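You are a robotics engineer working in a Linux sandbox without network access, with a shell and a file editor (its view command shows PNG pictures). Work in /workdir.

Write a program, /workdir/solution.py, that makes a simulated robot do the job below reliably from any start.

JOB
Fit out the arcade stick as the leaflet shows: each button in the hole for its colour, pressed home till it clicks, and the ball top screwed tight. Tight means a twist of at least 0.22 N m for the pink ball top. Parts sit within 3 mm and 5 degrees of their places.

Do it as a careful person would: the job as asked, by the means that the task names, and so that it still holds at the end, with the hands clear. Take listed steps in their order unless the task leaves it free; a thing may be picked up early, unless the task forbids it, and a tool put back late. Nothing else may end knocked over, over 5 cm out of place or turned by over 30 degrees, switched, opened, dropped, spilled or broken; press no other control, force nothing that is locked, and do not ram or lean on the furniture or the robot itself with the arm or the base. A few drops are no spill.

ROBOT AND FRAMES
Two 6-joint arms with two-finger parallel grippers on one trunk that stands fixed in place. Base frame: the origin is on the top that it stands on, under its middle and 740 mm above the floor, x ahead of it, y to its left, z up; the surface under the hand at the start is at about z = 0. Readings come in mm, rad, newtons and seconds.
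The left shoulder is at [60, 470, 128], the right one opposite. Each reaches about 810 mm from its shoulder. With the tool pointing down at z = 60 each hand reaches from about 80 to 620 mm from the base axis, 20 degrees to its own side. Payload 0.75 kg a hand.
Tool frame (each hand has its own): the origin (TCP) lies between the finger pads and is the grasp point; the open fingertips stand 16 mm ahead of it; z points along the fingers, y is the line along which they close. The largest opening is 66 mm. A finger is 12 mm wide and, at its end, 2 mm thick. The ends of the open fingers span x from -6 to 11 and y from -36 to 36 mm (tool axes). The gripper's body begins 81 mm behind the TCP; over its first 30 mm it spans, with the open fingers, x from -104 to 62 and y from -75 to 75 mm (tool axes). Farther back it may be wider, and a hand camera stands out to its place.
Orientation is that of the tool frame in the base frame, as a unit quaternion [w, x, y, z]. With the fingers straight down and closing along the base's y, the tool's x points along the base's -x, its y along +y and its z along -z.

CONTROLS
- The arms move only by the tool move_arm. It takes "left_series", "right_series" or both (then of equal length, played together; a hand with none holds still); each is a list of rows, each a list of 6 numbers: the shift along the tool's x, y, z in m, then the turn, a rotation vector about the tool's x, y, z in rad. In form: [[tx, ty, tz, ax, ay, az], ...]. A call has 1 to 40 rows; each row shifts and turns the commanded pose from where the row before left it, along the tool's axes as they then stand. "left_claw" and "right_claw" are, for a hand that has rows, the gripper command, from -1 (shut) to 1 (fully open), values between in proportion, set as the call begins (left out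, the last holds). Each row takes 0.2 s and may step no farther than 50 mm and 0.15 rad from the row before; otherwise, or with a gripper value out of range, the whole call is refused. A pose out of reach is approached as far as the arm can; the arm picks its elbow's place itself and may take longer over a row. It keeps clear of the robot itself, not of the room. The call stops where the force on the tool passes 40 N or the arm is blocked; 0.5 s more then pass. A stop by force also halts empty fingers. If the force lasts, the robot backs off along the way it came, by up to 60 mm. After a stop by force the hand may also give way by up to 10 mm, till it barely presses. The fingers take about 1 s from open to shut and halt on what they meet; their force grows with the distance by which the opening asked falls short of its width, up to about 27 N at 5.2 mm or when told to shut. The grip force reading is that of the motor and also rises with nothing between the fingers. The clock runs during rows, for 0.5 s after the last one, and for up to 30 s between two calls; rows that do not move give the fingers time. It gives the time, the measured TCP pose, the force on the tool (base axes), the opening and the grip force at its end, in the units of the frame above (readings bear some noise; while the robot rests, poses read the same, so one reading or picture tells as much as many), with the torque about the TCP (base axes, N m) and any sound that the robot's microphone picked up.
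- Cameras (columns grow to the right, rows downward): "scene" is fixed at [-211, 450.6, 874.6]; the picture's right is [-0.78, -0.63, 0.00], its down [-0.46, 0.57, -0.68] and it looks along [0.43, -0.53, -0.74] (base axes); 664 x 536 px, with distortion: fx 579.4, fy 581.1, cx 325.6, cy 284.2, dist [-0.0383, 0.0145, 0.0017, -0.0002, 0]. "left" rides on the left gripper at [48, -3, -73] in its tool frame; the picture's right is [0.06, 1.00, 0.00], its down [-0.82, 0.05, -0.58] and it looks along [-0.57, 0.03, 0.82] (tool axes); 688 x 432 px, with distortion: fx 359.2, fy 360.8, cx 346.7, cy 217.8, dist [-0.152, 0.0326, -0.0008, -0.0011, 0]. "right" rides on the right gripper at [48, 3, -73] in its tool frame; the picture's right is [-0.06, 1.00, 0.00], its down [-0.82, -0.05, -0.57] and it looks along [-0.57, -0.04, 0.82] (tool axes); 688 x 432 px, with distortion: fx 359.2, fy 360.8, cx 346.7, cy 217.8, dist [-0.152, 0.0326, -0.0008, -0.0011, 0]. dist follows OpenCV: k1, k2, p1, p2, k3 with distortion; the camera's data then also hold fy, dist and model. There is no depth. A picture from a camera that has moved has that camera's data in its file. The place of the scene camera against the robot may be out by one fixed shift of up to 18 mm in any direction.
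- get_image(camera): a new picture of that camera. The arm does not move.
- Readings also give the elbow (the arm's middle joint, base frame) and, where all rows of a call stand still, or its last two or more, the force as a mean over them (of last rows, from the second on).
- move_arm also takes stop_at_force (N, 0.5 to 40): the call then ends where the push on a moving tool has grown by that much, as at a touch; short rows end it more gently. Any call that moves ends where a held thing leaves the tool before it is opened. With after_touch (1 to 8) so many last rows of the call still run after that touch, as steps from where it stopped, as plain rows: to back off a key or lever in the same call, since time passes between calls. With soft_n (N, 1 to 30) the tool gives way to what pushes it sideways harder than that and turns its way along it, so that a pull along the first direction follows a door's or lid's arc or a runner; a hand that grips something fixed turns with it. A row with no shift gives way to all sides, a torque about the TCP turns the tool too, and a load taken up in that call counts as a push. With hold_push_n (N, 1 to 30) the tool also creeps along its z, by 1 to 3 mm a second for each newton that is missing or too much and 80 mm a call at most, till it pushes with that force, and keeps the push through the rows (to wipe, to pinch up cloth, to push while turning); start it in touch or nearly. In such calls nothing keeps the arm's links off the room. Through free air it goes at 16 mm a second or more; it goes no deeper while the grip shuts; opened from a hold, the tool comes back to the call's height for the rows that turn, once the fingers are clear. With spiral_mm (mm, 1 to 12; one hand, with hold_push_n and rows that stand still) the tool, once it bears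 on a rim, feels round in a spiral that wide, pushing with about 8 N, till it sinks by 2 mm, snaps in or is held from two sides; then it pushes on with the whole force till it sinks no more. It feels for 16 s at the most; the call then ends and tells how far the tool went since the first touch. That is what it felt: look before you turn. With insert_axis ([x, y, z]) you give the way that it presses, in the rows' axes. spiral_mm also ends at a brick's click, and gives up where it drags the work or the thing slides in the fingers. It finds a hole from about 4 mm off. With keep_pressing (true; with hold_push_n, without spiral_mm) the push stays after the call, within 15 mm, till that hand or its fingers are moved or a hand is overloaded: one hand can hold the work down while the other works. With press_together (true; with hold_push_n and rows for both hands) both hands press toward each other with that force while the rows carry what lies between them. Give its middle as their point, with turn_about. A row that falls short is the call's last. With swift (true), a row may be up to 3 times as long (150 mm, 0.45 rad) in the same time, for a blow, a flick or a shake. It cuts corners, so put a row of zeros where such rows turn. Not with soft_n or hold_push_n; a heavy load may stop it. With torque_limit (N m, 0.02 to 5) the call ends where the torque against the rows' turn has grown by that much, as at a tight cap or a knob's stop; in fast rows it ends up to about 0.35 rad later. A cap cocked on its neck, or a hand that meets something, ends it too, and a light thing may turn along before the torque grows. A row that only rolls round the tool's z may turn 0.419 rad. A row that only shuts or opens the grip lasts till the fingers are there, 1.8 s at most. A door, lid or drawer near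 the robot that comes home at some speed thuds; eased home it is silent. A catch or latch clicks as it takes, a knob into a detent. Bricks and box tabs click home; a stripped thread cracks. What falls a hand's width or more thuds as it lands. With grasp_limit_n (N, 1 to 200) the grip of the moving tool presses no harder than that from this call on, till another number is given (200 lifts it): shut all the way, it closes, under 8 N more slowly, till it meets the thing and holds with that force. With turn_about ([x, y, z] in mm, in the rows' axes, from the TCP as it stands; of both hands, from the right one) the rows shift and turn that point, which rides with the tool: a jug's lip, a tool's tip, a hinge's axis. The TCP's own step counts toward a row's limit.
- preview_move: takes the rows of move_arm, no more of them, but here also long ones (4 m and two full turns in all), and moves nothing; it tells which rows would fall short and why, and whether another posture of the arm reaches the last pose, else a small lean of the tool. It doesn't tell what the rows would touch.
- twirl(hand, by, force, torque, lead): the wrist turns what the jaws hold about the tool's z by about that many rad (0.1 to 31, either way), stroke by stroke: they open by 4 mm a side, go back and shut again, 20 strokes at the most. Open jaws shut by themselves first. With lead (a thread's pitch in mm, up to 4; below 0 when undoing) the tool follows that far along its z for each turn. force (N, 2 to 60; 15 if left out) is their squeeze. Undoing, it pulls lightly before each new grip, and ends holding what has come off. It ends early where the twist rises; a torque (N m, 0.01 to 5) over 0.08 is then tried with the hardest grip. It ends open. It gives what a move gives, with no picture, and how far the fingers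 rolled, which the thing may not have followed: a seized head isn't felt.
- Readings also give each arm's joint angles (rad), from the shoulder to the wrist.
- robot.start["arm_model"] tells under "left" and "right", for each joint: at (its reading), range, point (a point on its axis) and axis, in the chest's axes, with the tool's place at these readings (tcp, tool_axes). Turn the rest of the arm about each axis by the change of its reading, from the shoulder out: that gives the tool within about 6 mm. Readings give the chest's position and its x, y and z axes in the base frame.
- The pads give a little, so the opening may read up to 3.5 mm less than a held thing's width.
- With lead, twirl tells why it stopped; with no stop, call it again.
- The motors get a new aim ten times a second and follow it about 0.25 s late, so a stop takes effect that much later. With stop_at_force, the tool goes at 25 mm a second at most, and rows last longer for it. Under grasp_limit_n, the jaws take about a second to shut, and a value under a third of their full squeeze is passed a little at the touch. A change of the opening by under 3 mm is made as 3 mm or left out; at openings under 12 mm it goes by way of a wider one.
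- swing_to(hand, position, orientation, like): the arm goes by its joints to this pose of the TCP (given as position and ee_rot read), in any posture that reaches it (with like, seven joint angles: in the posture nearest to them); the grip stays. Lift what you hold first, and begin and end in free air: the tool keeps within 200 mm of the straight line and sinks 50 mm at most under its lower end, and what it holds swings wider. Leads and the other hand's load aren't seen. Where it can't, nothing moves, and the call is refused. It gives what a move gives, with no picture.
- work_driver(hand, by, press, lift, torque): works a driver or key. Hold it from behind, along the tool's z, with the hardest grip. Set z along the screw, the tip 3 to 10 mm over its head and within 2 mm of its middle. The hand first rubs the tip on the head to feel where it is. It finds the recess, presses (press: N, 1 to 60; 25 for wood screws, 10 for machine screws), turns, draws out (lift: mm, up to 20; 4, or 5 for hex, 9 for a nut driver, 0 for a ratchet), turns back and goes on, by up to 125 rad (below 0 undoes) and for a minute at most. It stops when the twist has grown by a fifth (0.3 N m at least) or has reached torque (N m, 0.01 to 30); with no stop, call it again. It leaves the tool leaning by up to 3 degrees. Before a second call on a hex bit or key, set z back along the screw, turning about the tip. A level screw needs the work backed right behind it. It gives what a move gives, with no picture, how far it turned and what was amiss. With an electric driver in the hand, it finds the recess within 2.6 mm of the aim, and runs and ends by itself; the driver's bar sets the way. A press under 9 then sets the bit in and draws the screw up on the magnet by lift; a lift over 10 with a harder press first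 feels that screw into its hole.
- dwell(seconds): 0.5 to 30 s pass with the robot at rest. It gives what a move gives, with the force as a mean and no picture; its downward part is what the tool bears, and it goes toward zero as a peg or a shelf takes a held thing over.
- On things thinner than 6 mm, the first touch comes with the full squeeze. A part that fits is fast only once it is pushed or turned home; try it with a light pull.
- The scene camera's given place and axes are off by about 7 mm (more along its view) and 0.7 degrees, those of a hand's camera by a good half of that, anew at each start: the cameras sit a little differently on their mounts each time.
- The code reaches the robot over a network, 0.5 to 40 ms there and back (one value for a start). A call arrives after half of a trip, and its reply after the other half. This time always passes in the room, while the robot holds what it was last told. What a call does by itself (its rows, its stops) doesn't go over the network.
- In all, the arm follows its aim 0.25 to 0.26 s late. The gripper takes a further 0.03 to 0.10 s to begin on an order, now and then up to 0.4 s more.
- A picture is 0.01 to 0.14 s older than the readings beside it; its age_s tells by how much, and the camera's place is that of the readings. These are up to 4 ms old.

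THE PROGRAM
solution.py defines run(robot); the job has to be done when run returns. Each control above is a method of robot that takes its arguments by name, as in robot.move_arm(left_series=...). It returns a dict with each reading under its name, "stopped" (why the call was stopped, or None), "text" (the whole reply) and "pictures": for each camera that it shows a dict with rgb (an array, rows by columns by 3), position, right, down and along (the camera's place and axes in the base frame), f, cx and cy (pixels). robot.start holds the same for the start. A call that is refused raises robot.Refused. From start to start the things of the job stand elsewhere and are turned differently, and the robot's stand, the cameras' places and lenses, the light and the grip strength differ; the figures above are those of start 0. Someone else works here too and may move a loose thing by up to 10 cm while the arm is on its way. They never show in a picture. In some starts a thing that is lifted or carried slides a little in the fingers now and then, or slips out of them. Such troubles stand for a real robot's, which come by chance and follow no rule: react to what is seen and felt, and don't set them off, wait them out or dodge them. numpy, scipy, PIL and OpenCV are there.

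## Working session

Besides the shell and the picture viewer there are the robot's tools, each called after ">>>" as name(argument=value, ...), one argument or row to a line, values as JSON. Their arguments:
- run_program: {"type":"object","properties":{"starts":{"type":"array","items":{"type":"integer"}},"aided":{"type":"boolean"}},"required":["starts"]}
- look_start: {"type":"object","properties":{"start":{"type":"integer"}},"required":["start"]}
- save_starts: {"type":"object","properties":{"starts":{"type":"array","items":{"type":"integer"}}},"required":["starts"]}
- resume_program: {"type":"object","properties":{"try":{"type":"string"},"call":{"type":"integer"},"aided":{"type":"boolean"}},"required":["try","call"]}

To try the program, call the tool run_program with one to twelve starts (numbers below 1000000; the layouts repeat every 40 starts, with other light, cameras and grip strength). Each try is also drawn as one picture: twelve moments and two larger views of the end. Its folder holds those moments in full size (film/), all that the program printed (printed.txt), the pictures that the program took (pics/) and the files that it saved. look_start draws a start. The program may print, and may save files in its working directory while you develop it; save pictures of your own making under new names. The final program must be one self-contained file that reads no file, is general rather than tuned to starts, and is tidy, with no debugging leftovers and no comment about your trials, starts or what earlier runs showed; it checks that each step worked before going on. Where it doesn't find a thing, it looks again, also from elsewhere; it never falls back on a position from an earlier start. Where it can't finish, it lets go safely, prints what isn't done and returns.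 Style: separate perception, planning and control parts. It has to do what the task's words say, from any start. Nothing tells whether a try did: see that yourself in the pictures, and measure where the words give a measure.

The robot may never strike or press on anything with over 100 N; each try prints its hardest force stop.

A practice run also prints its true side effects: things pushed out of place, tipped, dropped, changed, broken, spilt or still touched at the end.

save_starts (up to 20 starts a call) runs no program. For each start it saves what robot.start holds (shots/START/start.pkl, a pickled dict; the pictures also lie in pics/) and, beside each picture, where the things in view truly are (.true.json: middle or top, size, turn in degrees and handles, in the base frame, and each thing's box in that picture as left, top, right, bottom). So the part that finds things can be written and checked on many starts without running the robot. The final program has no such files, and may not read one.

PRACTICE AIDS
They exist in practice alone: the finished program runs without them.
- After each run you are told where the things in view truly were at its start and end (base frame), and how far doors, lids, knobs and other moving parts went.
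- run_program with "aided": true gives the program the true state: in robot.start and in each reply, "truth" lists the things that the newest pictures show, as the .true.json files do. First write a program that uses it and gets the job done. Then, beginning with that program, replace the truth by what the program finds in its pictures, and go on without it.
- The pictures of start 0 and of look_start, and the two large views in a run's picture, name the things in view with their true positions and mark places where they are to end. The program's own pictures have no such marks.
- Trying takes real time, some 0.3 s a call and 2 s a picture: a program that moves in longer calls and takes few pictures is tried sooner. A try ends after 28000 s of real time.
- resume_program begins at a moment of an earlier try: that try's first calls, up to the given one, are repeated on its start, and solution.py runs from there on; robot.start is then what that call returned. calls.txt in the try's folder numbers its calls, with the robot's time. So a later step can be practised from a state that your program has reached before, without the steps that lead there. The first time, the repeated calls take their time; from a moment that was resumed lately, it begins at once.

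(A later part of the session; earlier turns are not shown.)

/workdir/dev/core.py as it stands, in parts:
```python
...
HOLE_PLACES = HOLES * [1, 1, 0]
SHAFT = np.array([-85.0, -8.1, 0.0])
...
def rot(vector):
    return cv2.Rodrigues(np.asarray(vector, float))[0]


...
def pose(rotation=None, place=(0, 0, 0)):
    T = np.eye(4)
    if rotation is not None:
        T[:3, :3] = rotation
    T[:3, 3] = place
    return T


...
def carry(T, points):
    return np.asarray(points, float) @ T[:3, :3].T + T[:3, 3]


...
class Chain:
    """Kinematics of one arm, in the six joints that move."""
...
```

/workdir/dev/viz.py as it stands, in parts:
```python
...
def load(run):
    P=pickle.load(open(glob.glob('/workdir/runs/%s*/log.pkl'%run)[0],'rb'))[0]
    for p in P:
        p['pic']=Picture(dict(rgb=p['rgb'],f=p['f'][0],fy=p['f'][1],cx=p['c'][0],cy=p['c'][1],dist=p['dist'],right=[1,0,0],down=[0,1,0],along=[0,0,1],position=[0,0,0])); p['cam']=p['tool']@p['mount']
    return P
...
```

```bash
cd /workdir && cat dev/devtools.py dev/e3.py dev/viz.py dev/t_find.py dev/lp.py
```

```text
import pickle, time, sys
np.set_printoptions(precision=2, suppress=True, linewidth=170)
class Rec:
    """logs calls"""
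    def __init__(s,robot): s.r=robot; s.start=robot.start; s.Refused=robot.Refused; s.log=[]
    def __getattr__(s,name):
        def f(**k):
            r=getattr(s.r,name)(**k); s.log.append((name,k,{a:b for a,b in r.items() if a!='pictures'})); return r
        return f
def extra(r):
    return ' | '.join(l for l in r['text'].split('\n') if not l.startswith(('left_','right_','chest','clock','left joints','right joints')))
class Ex:
    """experiment helper"""
    def __init__(s,robot,hands=('right',),views=3):
        s.robot=Rec(robot); S=robot.start; s.S=S; s.pics=[]
        s.ch={h:Chain(S['arm_model'][h],np.array([0,0,128.])) for h in HANDS}; s.cal=cal=Calibration(s.ch)
        s.arm={h:Arm(s.robot,h,cal) for h in HANDS}; s.T=S['truth']; s.open=list(range(11))
        c=s.T[0]; cal.put_case([*c['centre'][:2],np.radians(c['yaw'])]); cal.covariance[0,0]=cal.covariance[1,1]=0.3**2; cal.covariance[2,2]=0.008**2
        for h in HANDS: cal.see_fingers(h,Picture(S['pictures'][h]),66,True)
        for h in hands:
            a=s.arm[h]; sg=1 if h=='left' else -1
            a.move(pose(pointing_down(0),[290,sg*330,250]))
            C=cal.case()[:3,3]; out=a.chain.outward(C)
            for k,(dy,z,lean) in enumerate(((0,220,0),(0.9,170,-0.15),(-0.9,150,0))[:views]):
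                R=pointing_down(out+dy,lean); p=C-bearing(out+dy)*10; p[2]=z
                while a.chain.stretch(pose(R,p))>0.93: p-=5*bearing(out)
                a.move(pose(R,p)); s.look(h,'cal',reaches=(25,20,12,8,5,3,2) if k==0 else (8,5,3,2))
            if h=='left' and len(hands)>1 and hands[-1]!='left': a.move(pose(pointing_down(0),[290,sg*330,250]))
            if h=='right' and len(hands)>1 and hands[-1]!='right': a.move(pose(pointing_down(0),[290,sg*330,250]))
    def look(s,h,tag,case=True,reaches=(4,3,2),hide=None):
        a=s.arm[h]; pic=a.picture(); cal=s.cal; b=inverse(cal.case())@a.tool
        if case:
            m=finger_mask(pic,a.gap,inverse(cal.mount(h)))
            if hide is not None: m|=hide(pic)
            ok=cal.see_case(h,a.q,pic,s.open,m,reaches); d=six(inverse(b)@inverse(cal.case())@a.tool)
            print('  look',len(s.pics),tag,ok,cal.last,'change',d[:3],np.degrees(d[3:]))
        s.pics.append(dict(tag=tag,hand=h,rgb=pic.rgb,f=pic.focal,c=pic.centre,dist=pic.dist,tool=a.tool,mount=cal.mount(h),case=cal.case(),gap=a.gap,open=list(s.open)))
        return pic
    def go(s,h,T,tag='',tries=1,tol=0.6,**k):
        a=s.arm[h]; o=[]
        for i in range(tries):
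            st=a.move(T,**k); e=a.tool[:3,3]-T[:3,3]; o.append(str(e.round(1)))
            if st or norm(e)<tol: break
        print('go',tag,' '.join(o),'rot %.1f'%np.degrees(norm(rotvec(a.tool[:3,:3].T@T[:3,:3]))),'F',a.force,(st or '')[:40]); return st
    def state(s,h,tag):
        a=s.arm[h]; print(tag,'tcp(case)',(inverse(s.cal.case())@a.tool)[:3,3],'gap',a.gap,'gf',a.reply[h+'_grasp_force'],'F',a.force,'Tq',a.reply[h+'_ft_torque'],'t',a.reply['clock'],extra(a.reply))
    def truth(s,name,cam='scene'):
        r=s.robot.get_image(camera=cam)
        for t in r['truth']:
            if name in t['name']: print('   truth',t['name'],carry(inverse(s.cal.case()),t['centre']),t['foot_top_z'],'tilt',t['tilt'],'yaw',t['yaw'])
    def part(s,name,k=0): return np.array([t for t in s.T if name in t['name']][k]['centre'])
    def save(s): pickle.dump((s.pics,s.robot.log),open('log.pkl','wb'))
def run(robot):
    E=Ex(robot,('right','left')); cal=E.cal
    def up(h,z): a=E.arm[h]; E.go(h,shifted(a.tool,[0,0,z-a.tool[2,3]]))
    def side(h,p,tag,yaws=(0,)):
        a=E.arm[h]
        for lean,dy,d in ((0,0,45),(0.35,0.5,50),(0.7,0,52)):
            R=pointing_down(a.chain.outward(p)+dy,lean); E.go(h,pose(R,p-R@[0,0,d]+[0,0,40]),opening=66); E.go(h,pose(R,p-R@[0,0,d])); E.look(h,tag,tag=='shaft')
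    try:
        h='right'; a=E.arm[h]; side(h,E.part('green',1),'big'); up(h,200)
        h='left'; a=E.arm[h]
        side(h,carry(cal.case(),SHAFT+[0,0,30]),'shaft'); up(h,170)
        for n in ('sleeve','washer','ball','orange'): side(h,E.part(n),n); up(h,130)
        S=carry(cal.case(),SHAFT)
        for n,tipz,x,spot,open_ in (('sleeve',14,3,[-50,45],30),('washer',13,3,[-100,55],55),('ball',12,0,[-45,-50],55),('small white',19,3,[-110,-55],45)):
            p=E.part(n); R=pointing_down(a.chain.outward(p)); at=lambda z: pose(R,np.r_[p[:2],z+16]-R@[x,0,0]); foot={'washer':16}.get(n,4)
            E.go(h,at(130),opening=open_); E.go(h,at(tipz+30),'hover',2); E.look(h,n+' hover',False); E.go(h,at(tipz),'down',2,1.0,step=12); E.look(h,n+' down',False)
            a.grip(0); E.state(h,'gripped'); E.look(h,n+' gripped',False); E.go(h,at(130)); E.state(h,'lifted'); E.truth(n)
            R=pointing_down(a.chain.outward(S)); E.go(h,pose(R,S+[0,0,36+6+16+tipz-foot]-R@[x,0,0]),'shaft',2); E.look(h,n+' over shaft',False)
            p=carry(cal.case(),[*spot,0]); R=pointing_down(a.chain.outward(p)); rest=54+max(tipz-foot,0)
            E.go(h,at(115)); E.go(h,at(rest+8),'above',2); E.go(h,at(rest-1.5),'set',step=4,free=False); E.state(h,'set'); E.look(h,n+' set',False)
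            a.grip(open_); E.go(h,at(rest+30),step=10); E.look(h,n+' on panel',False); E.truth(n)
            if n=='washer':
                E.go(h,at(rest-2),'touch',step=4,free=False); E.state(h,'touch'); a.grip(0); E.state(h,'pinch'); E.look(h,n+' pinch',False); E.go(h,at(rest+30),step=10); E.state(h,'lifted'); E.look(h,n+' lifted',False); E.truth(n)
                E.go(h,at(rest-1.5),step=4,free=False); a.grip(open_); E.go(h,at(rest+30),step=10); E.truth(n)
            up(h,160)
    finally: E.save()
import sys,pickle,glob; sys.path.insert(0,'/workdir/dev')
from core import *
from sheet import sheet
np.set_printoptions(precision=2,suppress=True,linewidth=190)
def load(run):
    P=pickle.load(open(glob.glob('/workdir/runs/%s*/log.pkl'%run)[0],'rb'))[0]
    for p in P:
        p['pic']=Picture(dict(rgb=p['rgb'],f=p['f'][0],fy=p['f'][1],cx=p['c'][0],cy=p['c'][1],dist=p['dist'],right=[1,0,0],down=[0,1,0],along=[0,0,1],position=[0,0,0])); p['cam']=p['tool']@p['mount']
    return P
def crop(pic,px,marks,size=480,gamma=1.0,pad=12):
    c=(px.max(0)+px.min(0))/2; half=(px.max(0)-px.min(0)).max()/2+pad; s=size/2/half
    M=np.array([[s,0,size/2-s*c[0]],[0,s,size/2-s*c[1]]]); im=cv2.warpAffine(pic.rgb[...,::-1].copy(),M,(size,size),flags=cv2.INTER_CUBIC)
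    im=(255*(im/255.)**gamma).astype(np.uint8)
    for pts,col in marks:
        for q in pts: cv2.circle(im,tuple(((M[:,:2]@q+M[:,2])*16).round().astype(int).tolist()),22,col,-1,cv2.LINE_AA,4)
    return im
def overlay(pic,shape,T,hidden=None,reach=2,**k):
    px=pic.project(carry(T,contour(shape,inverse(T)[:3,3])[0])); m=[(px,(0,255,255))]
    if hidden is not None: m.append((part_edges(pic,shape,hidden,T,reach).pixels,(255,0,255)))
    return crop(pic,px,m,**k)
from viz import *
import time, core
P=load('013'); Q=load('008')
for p in [P[i] for i in (0,6,12,13,15,18,21,24,30,35,38,43,44,49)]+[Q[i] for i in (3,6,13,23)]:
    pic=p['pic']; hid=finger_mask(pic,p['gap'],inverse(p['mount']),4); t=time.time(); core.TRIED.clear(); out=[]
    c=p['tool'][:3,3]; g=np.arange(-200,200,1.5); X,Y=np.meshgrid(c[0]+g,c[1]+g); F=np.c_[X.ravel(),Y.ravel(),np.full(X.size,4.)]
    on=(np.abs(carry(inverse(p['case']),F)[:,:2])<PANEL_HALF).all(1); F[on,2]=54
    for k in KINDS:
        f=F.copy()
        if k is DUST_WASHER: f[~on,2]=16
        out+=find_standing(pic,p['cam'],hid,k,f)
    print(p['tag'],round(time.time()-t,1),[(o.kind.name,o.foot.round(1).tolist(),round(o.quality,2)) for o in out])
    print('      rej',[(n,f.round().tolist(),round(float(s),2),round(q,2),float(c)) for n,f,s,q,c in core.TRIED if not any(f is o.foot or np.allclose(f,o.foot) for o in out)])
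import sys, glob, pickle, cv2
sys.path.insert(0,'/workdir/dev'); from sheet import sheet
P,_=pickle.load(open(glob.glob('/workdir/runs/%s*/log.pkl'%sys.argv[1])[0],'rb'))
idx=list(eval(sys.argv[2])); cols=int(sys.argv[3]); crop=eval(sys.argv[4]) if len(sys.argv)>4 else (0,688,0,432,1)
sheet([cv2.resize(P[i]['rgb'][crop[2]:crop[3],crop[0]:crop[1],::-1],None,fx=crop[4],fy=crop[4],interpolation=cv2.INTER_CUBIC if crop[4]>=1 else cv2.INTER_AREA) for i in idx],cols,'/workdir/dev/a.png',['%d %s'%(i,P[i]['tag']) for i in idx])
```

View /workdir/start0/pics/000_scene.png

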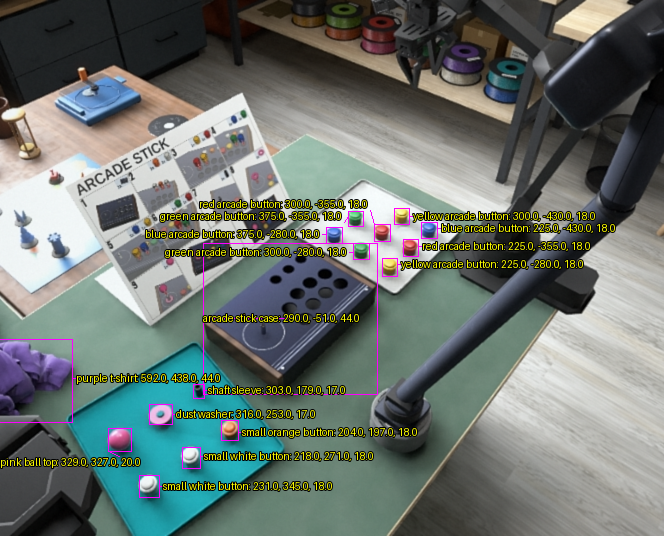

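```bash
cd /workdir && python3 dev/lp.py 013 "[0,3,6,9,21,22,23,24,29,30,35,36,41,42,43]" 3 "(0,688,0,432,0.75)" && cat shots/0/pics/*scene*.true.json | head -c 2500
```

```text
{"time_s": 0.0, "things": [{"name": "arcade stick case", "centre": [290.0, -51.0, 44.0], "size": [280.0, 192.0, 88.0], "yaw": -90.0, "tilt": 0, "foot_top_z": [0.0, 89.0], "box": [203, 243, 377, 394]}, {"name": "shaft sleeve", "centre": [303.0, 179.0, 17.0], "size": [13.0, 13.0, 25.0], "yaw": -100.0, "tilt": 0, "foot_top_z": [4.0, 29.0], "box": [193, 384, 204, 398]}, {"name": "dust washer", "centre": [316.0, 253.0, 17.0], "size": [38.0, 38.0, 2.0], "yaw": -100.0, "tilt": 0, "foot_top_z": [16.0, 18.0], "box": [149, 404, 172, 424]}, {"name": "red arcade button", "centre": [300.0, -355.0, 18.0], "size": [33.0, 33.0, 28.0], "yaw": -90.0, "tilt": 0, "foot_top_z": [4.0, 32.0], "box": [374, 224, 390, 241]}, {"name": "yellow arcade button", "centre": [225.0, -280.0, 18.0], "size": [33.0, 33.0, 28.0], "yaw": -90.0, "tilt": 0, "foot_top_z": [4.0, 32.0], "box": [382, 258, 397, 276]}, {"name": "green arcade button", "centre": [375.0, -355.0, 18.0], "size": [33.0, 33.0, 28.0], "yaw": -90.0, "tilt": 0, "foot_top_z": [4.0, 32.0], "box": [348, 211, 363, 226]}, {"name": "blue arcade button", "centre": [225.0, -430.0, 18.0], "size": [33.0, 33.0, 28.0], "yaw": -90.0, "tilt": 0, "foot_top_z": [4.0, 32.0], "box": [421, 222, 437, 238]}, {"name": "yellow arcade button", "centre": [300.0, -430.0, 18.0], "size": [33.0, 33.0, 28.0], "yaw": -90.0, "tilt": 0, "foot_top_z": [4.0, 32.0], "box": [394, 208, 409, 224]}, {"name": "blue arcade button", "centre": [375.0, -280.0, 18.0], "size": [33.0, 33.0, 28.0], "yaw": -90.0, "tilt": 0, "foot_top_z": [4.0, 32.0], "box": [326, 227, 342, 243]}, {"name": "red arcade button", "centre":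 [225.0, -355.0, 18.0], "size": [33.0, 33.0, 28.0], "yaw": -90.0, "tilt": 0, "foot_top_z": [4.0, 32.0], "box": [403, 239, 418, 256]}, {"name": "green arcade button", "centre": [300.0, -280.0, 18.0], "size": [33.0, 33.0, 28.0], "yaw": -90.0, "tilt": 0, "foot_top_z": [4.0, 32.0], "box": [353, 243, 369, 259]}, {"name": "small white button", "centre": [218.0, 271.0, 18.0], "size": [27.0, 27.0, 28.0], "yaw": -100.0, "tilt": 0, "foot_top_z": [4.0, 32.0], "box": [182, 447, 200, 468]}, {"name": "small orange button", "centre": [204.0, 197.0, 18.0], "size": [27.0, 27.0, 28.0], "yaw": -100.0, "tilt": 0, "foot_top_z": [4.0, 32.0], "box": [221, 420, 238, 440]}, {"name": "small white button", "centre": [231.0, 345.0, 18.0], "size": [27.0, 27.0, 28.0], "yaw": -100.0, "tilt": 0, "foot_top_z": [4.0, 32.0], "box": [139, 475, 159, 497]}, {"name": "pink ball top", "centre": [329.0, 3
```

View /workdir/dev/a.png

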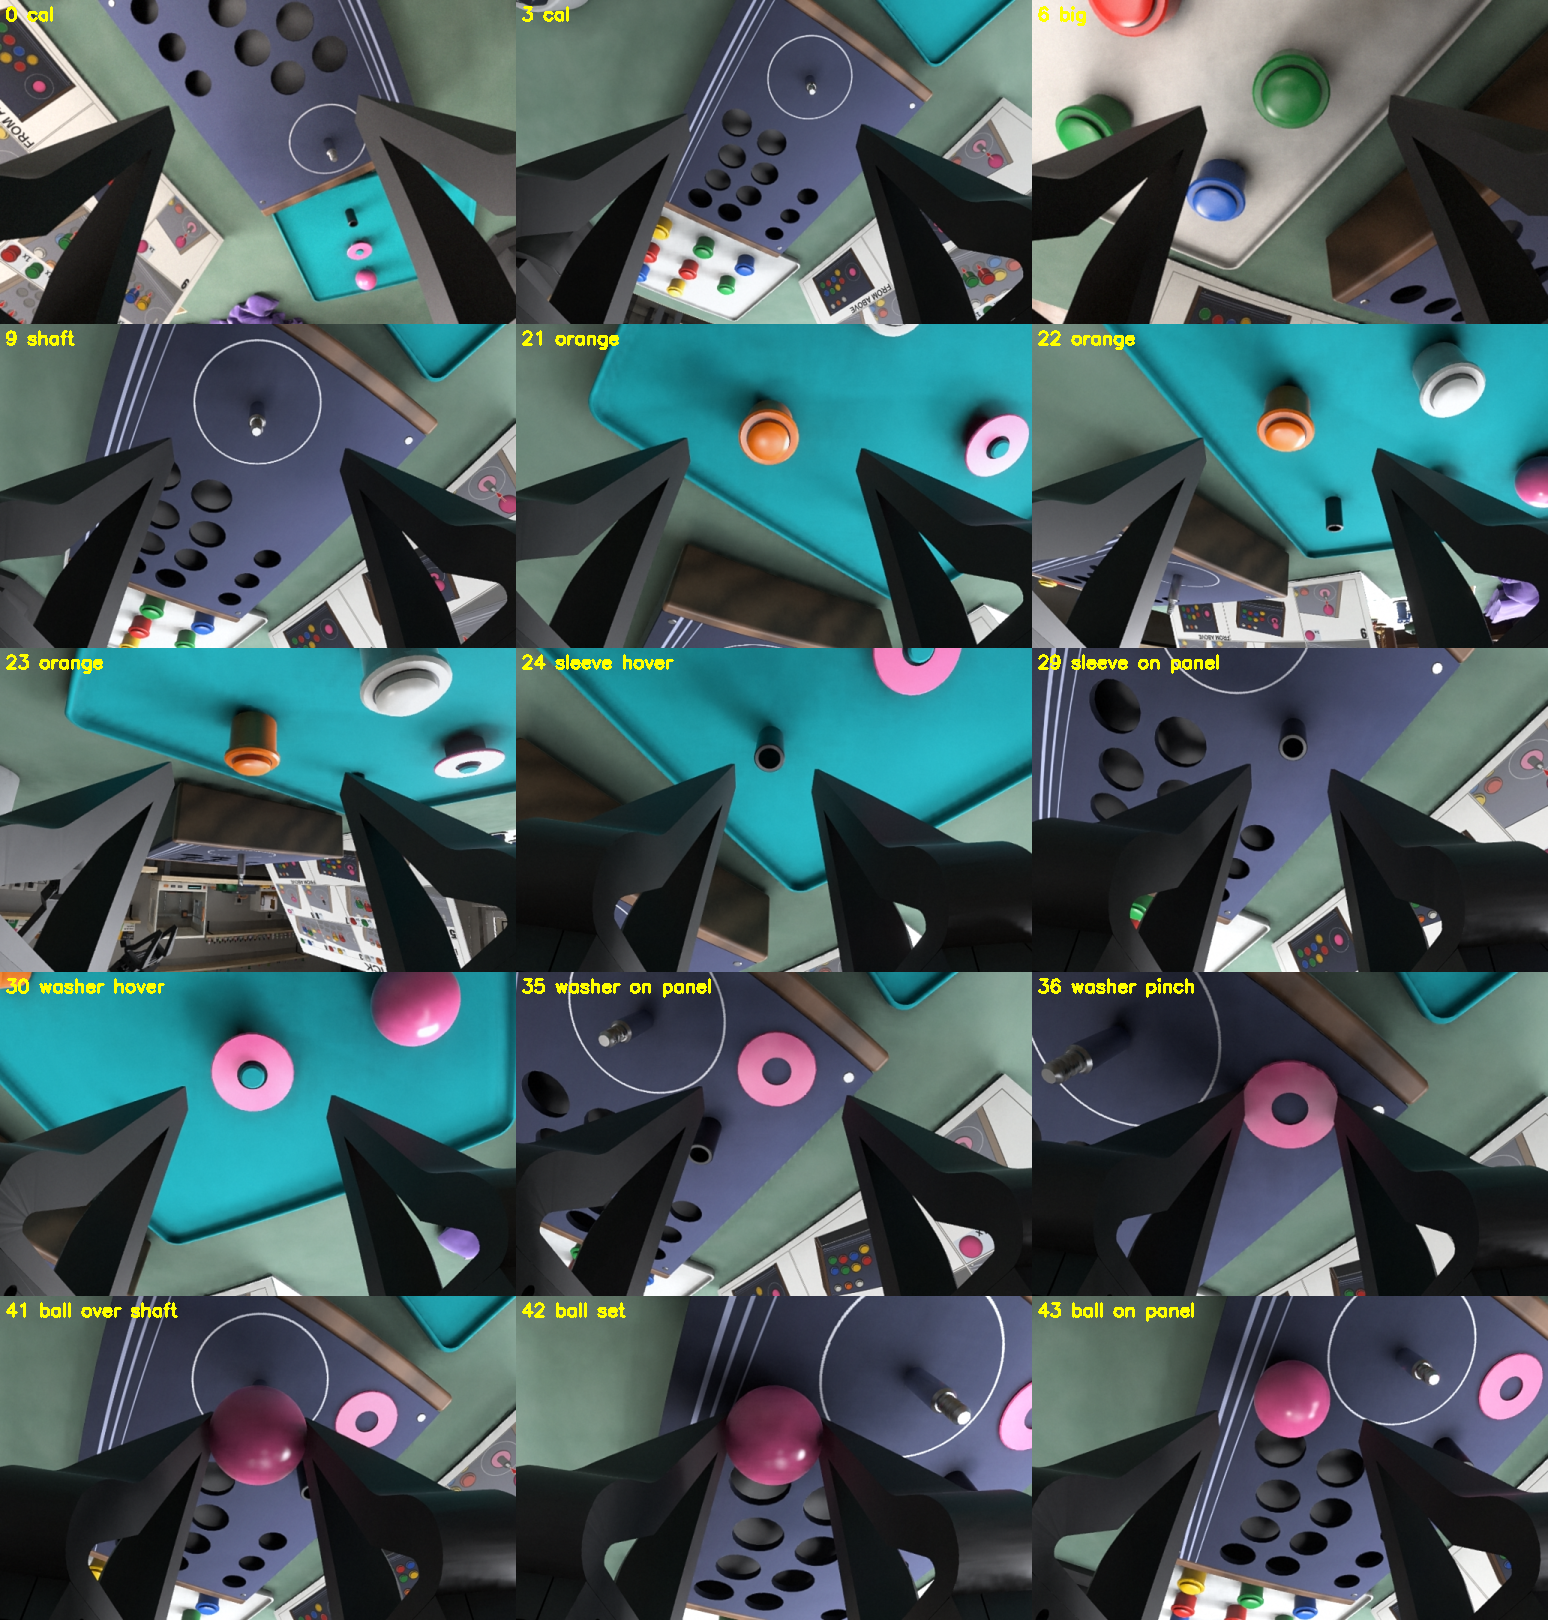

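```bash
cd /workdir && python3 - <<'E'
import sys,json,glob,pickle; sys.path.insert(0,'dev')
from core import *
np.set_printoptions(precision=2,suppress=True,linewidth=190)
for s in range(40):
    T={}
    for f in glob.glob('shots/%d/pics/*.true.json'%s):
        for t in json.load(open(f))['things']: T[t['name']]=t
    c=T['arcade stick case']; C=pose(rot([0,0,np.radians(c['yaw'])]),[*c['centre'][:2],54])
    H=carry(C,np.vstack([HOLE_PLACES,SHAFT])); l=[t for n,t in T.items() if 'leaf' in n]
    print(s,c['centre'][:2],c['yaw'],'holes x %.0f..%.0f'%(H[:,0].min(),H[:,0].max()),[(t['centre'],t['size'],t['yaw']) for t in l], [n for n in T if not any(w in n for w in ('button','leaf','case','sleeve','washer','ball','shirt','tray'))])
S=pickle.load(open('shots/0/start.pkl','rb')); ch=Chain(S['arm_model']['right'],np.array([0,0,128.])); print(ch.limits,ch.home,ch.axes,ch.points,ch.span,ch.hand_length)
E
ls runs/013_start0/film | head -30
```

```text
0 [290.0, -51.0] -90.0 holes x 246..356 [] []
1 [257.0, -117.0] -92.0 holes x 213..322 [] []
2 [274.0, -66.0] -95.0 holes x 228..338 [] []
3 [281.0, -64.0] -96.0 holes x 233..344 [] []
4 [309.0, -57.0] 85.0 holes x 245..355 [] []
5 [278.0, -72.0] -89.0 holes x 234..346 [] []
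6 [289.0, -59.0] 15.0 holes x 209..394 [] []
7 [233.0, -31.0] -7.0 holes x 148..339 [] []
8 [241.0, -62.0] -167.0 holes x 136..322 [] []
9 [259.0, -119.0] -167.0 holes x 154..340 [] []
10 [258.0, -161.0] 152.0 holes x 140..337 [] []
11 [278.0, -47.0] 2.0 holes x 193..378 [] []
12 [271.0, -62.0] -7.0 holes x 186..377 [] []
13 [251.0, -55.0] 161.0 holes x 136..334 [] []
14 [239.0, -107.0] 98.0 holes x 160..284 [] []
15 [279.0, -71.0] -90.0 holes x 235..345 [] []
16 [271.0, -62.0] -93.0 holes x 228..336 [] []
17 [259.0, -149.0] -89.0 holes x 215..327 [] []
18 [283.0, -58.0] -93.0 holes x 240..348 [] []
19 [289.0, -154.0] -86.0 holes x 244..362 [] []
20 [265.0, -133.0] -172.0 holes x 162..348 [] []
21 [293.0, -67.0] -166.0 holes x 188..374 [] []
22 [231.0, -72.0] 167.0 holes x 120..316 [] []
23 [280.0, -60.0] -90.0 holes x 236..346 [] []
24 [255.0, -67.0] 1.0 holes x 170..355 [] []
25 [290.0, -80.0] -175.0 holes x 188..374 [] []
26 [294.0, -87.0] -172.0 holes x 191..377 [] []
27 [253.0, -97.0] -2.0 holes x 168..354 [] []
28 [274.0, -49.0] -171.0 holes x 170..357 [] []
29 [257.0, -50.0] -180.0 holes x 158..342 [] []
30 [232.0, -75.0] -169.0 holes x 128..314 [] []
31 [314.0, -56.0] -92.0 holes x 270..379 [([574.0, -29.0, 133.0], [420.0, 193.0, 265.0], -91.0)] []
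32 [243.0, -161.0] -96.0 holes x 195..306 [] []
33 [315.0, -70.0] -89.0 holes x 271..383 [] []
34 [302.0, -59.0] 85.0 holes x 238..348 [] []
35 [271.0, -55.0] -21.0 holes x 189..387 [] []
36 [288.0, -124.0] -16.0 holes x 204..401 [] []
37 [273.0, -52.0] -1.0 holes x 188..373 [] []
38 [233.0, -74.0] 160.0 holes x 117..316 [] []
39 [275.0, -60.0] -89.0 holes x 231..343 [] []
[[-3.05  3.05]
 [-1.82  1.22]
 [ 0.03  3.11]
 [-3.05  3.05]
 [-1.83  2.2 ]
 [-3.05  3.05]] [ 0.03 -0.28  1.46 -0.    1.97  0.03] [[ 0.    0.    1.  ]
 [-0.03  1.    0.  ]
 [-0.03  1.    0.  ]
 [ 0.92  0.03  0.38]
 [-0.03  1.   -0.  ]
 [-0.01 -0.   -1.  ]] [[  60.  -470.    80. ]
 [  60.  -470.   128. ]
 [  33.4 -470.9  432.7]
 [ 218.2 -464.8  509. ]
 [ 310.6 -461.8  547.1]
 [ 309.8 -461.8  442.4]] 605.8768796914819 199.70565840756746
00_0s.png
01_29s.png
02_46s.png
03_74s.png
04_92s.png
05_120s.png
06_143s.png
07_166s.png
08_183s.png
09_209s.png
10_235s.png
11_250s.png
```

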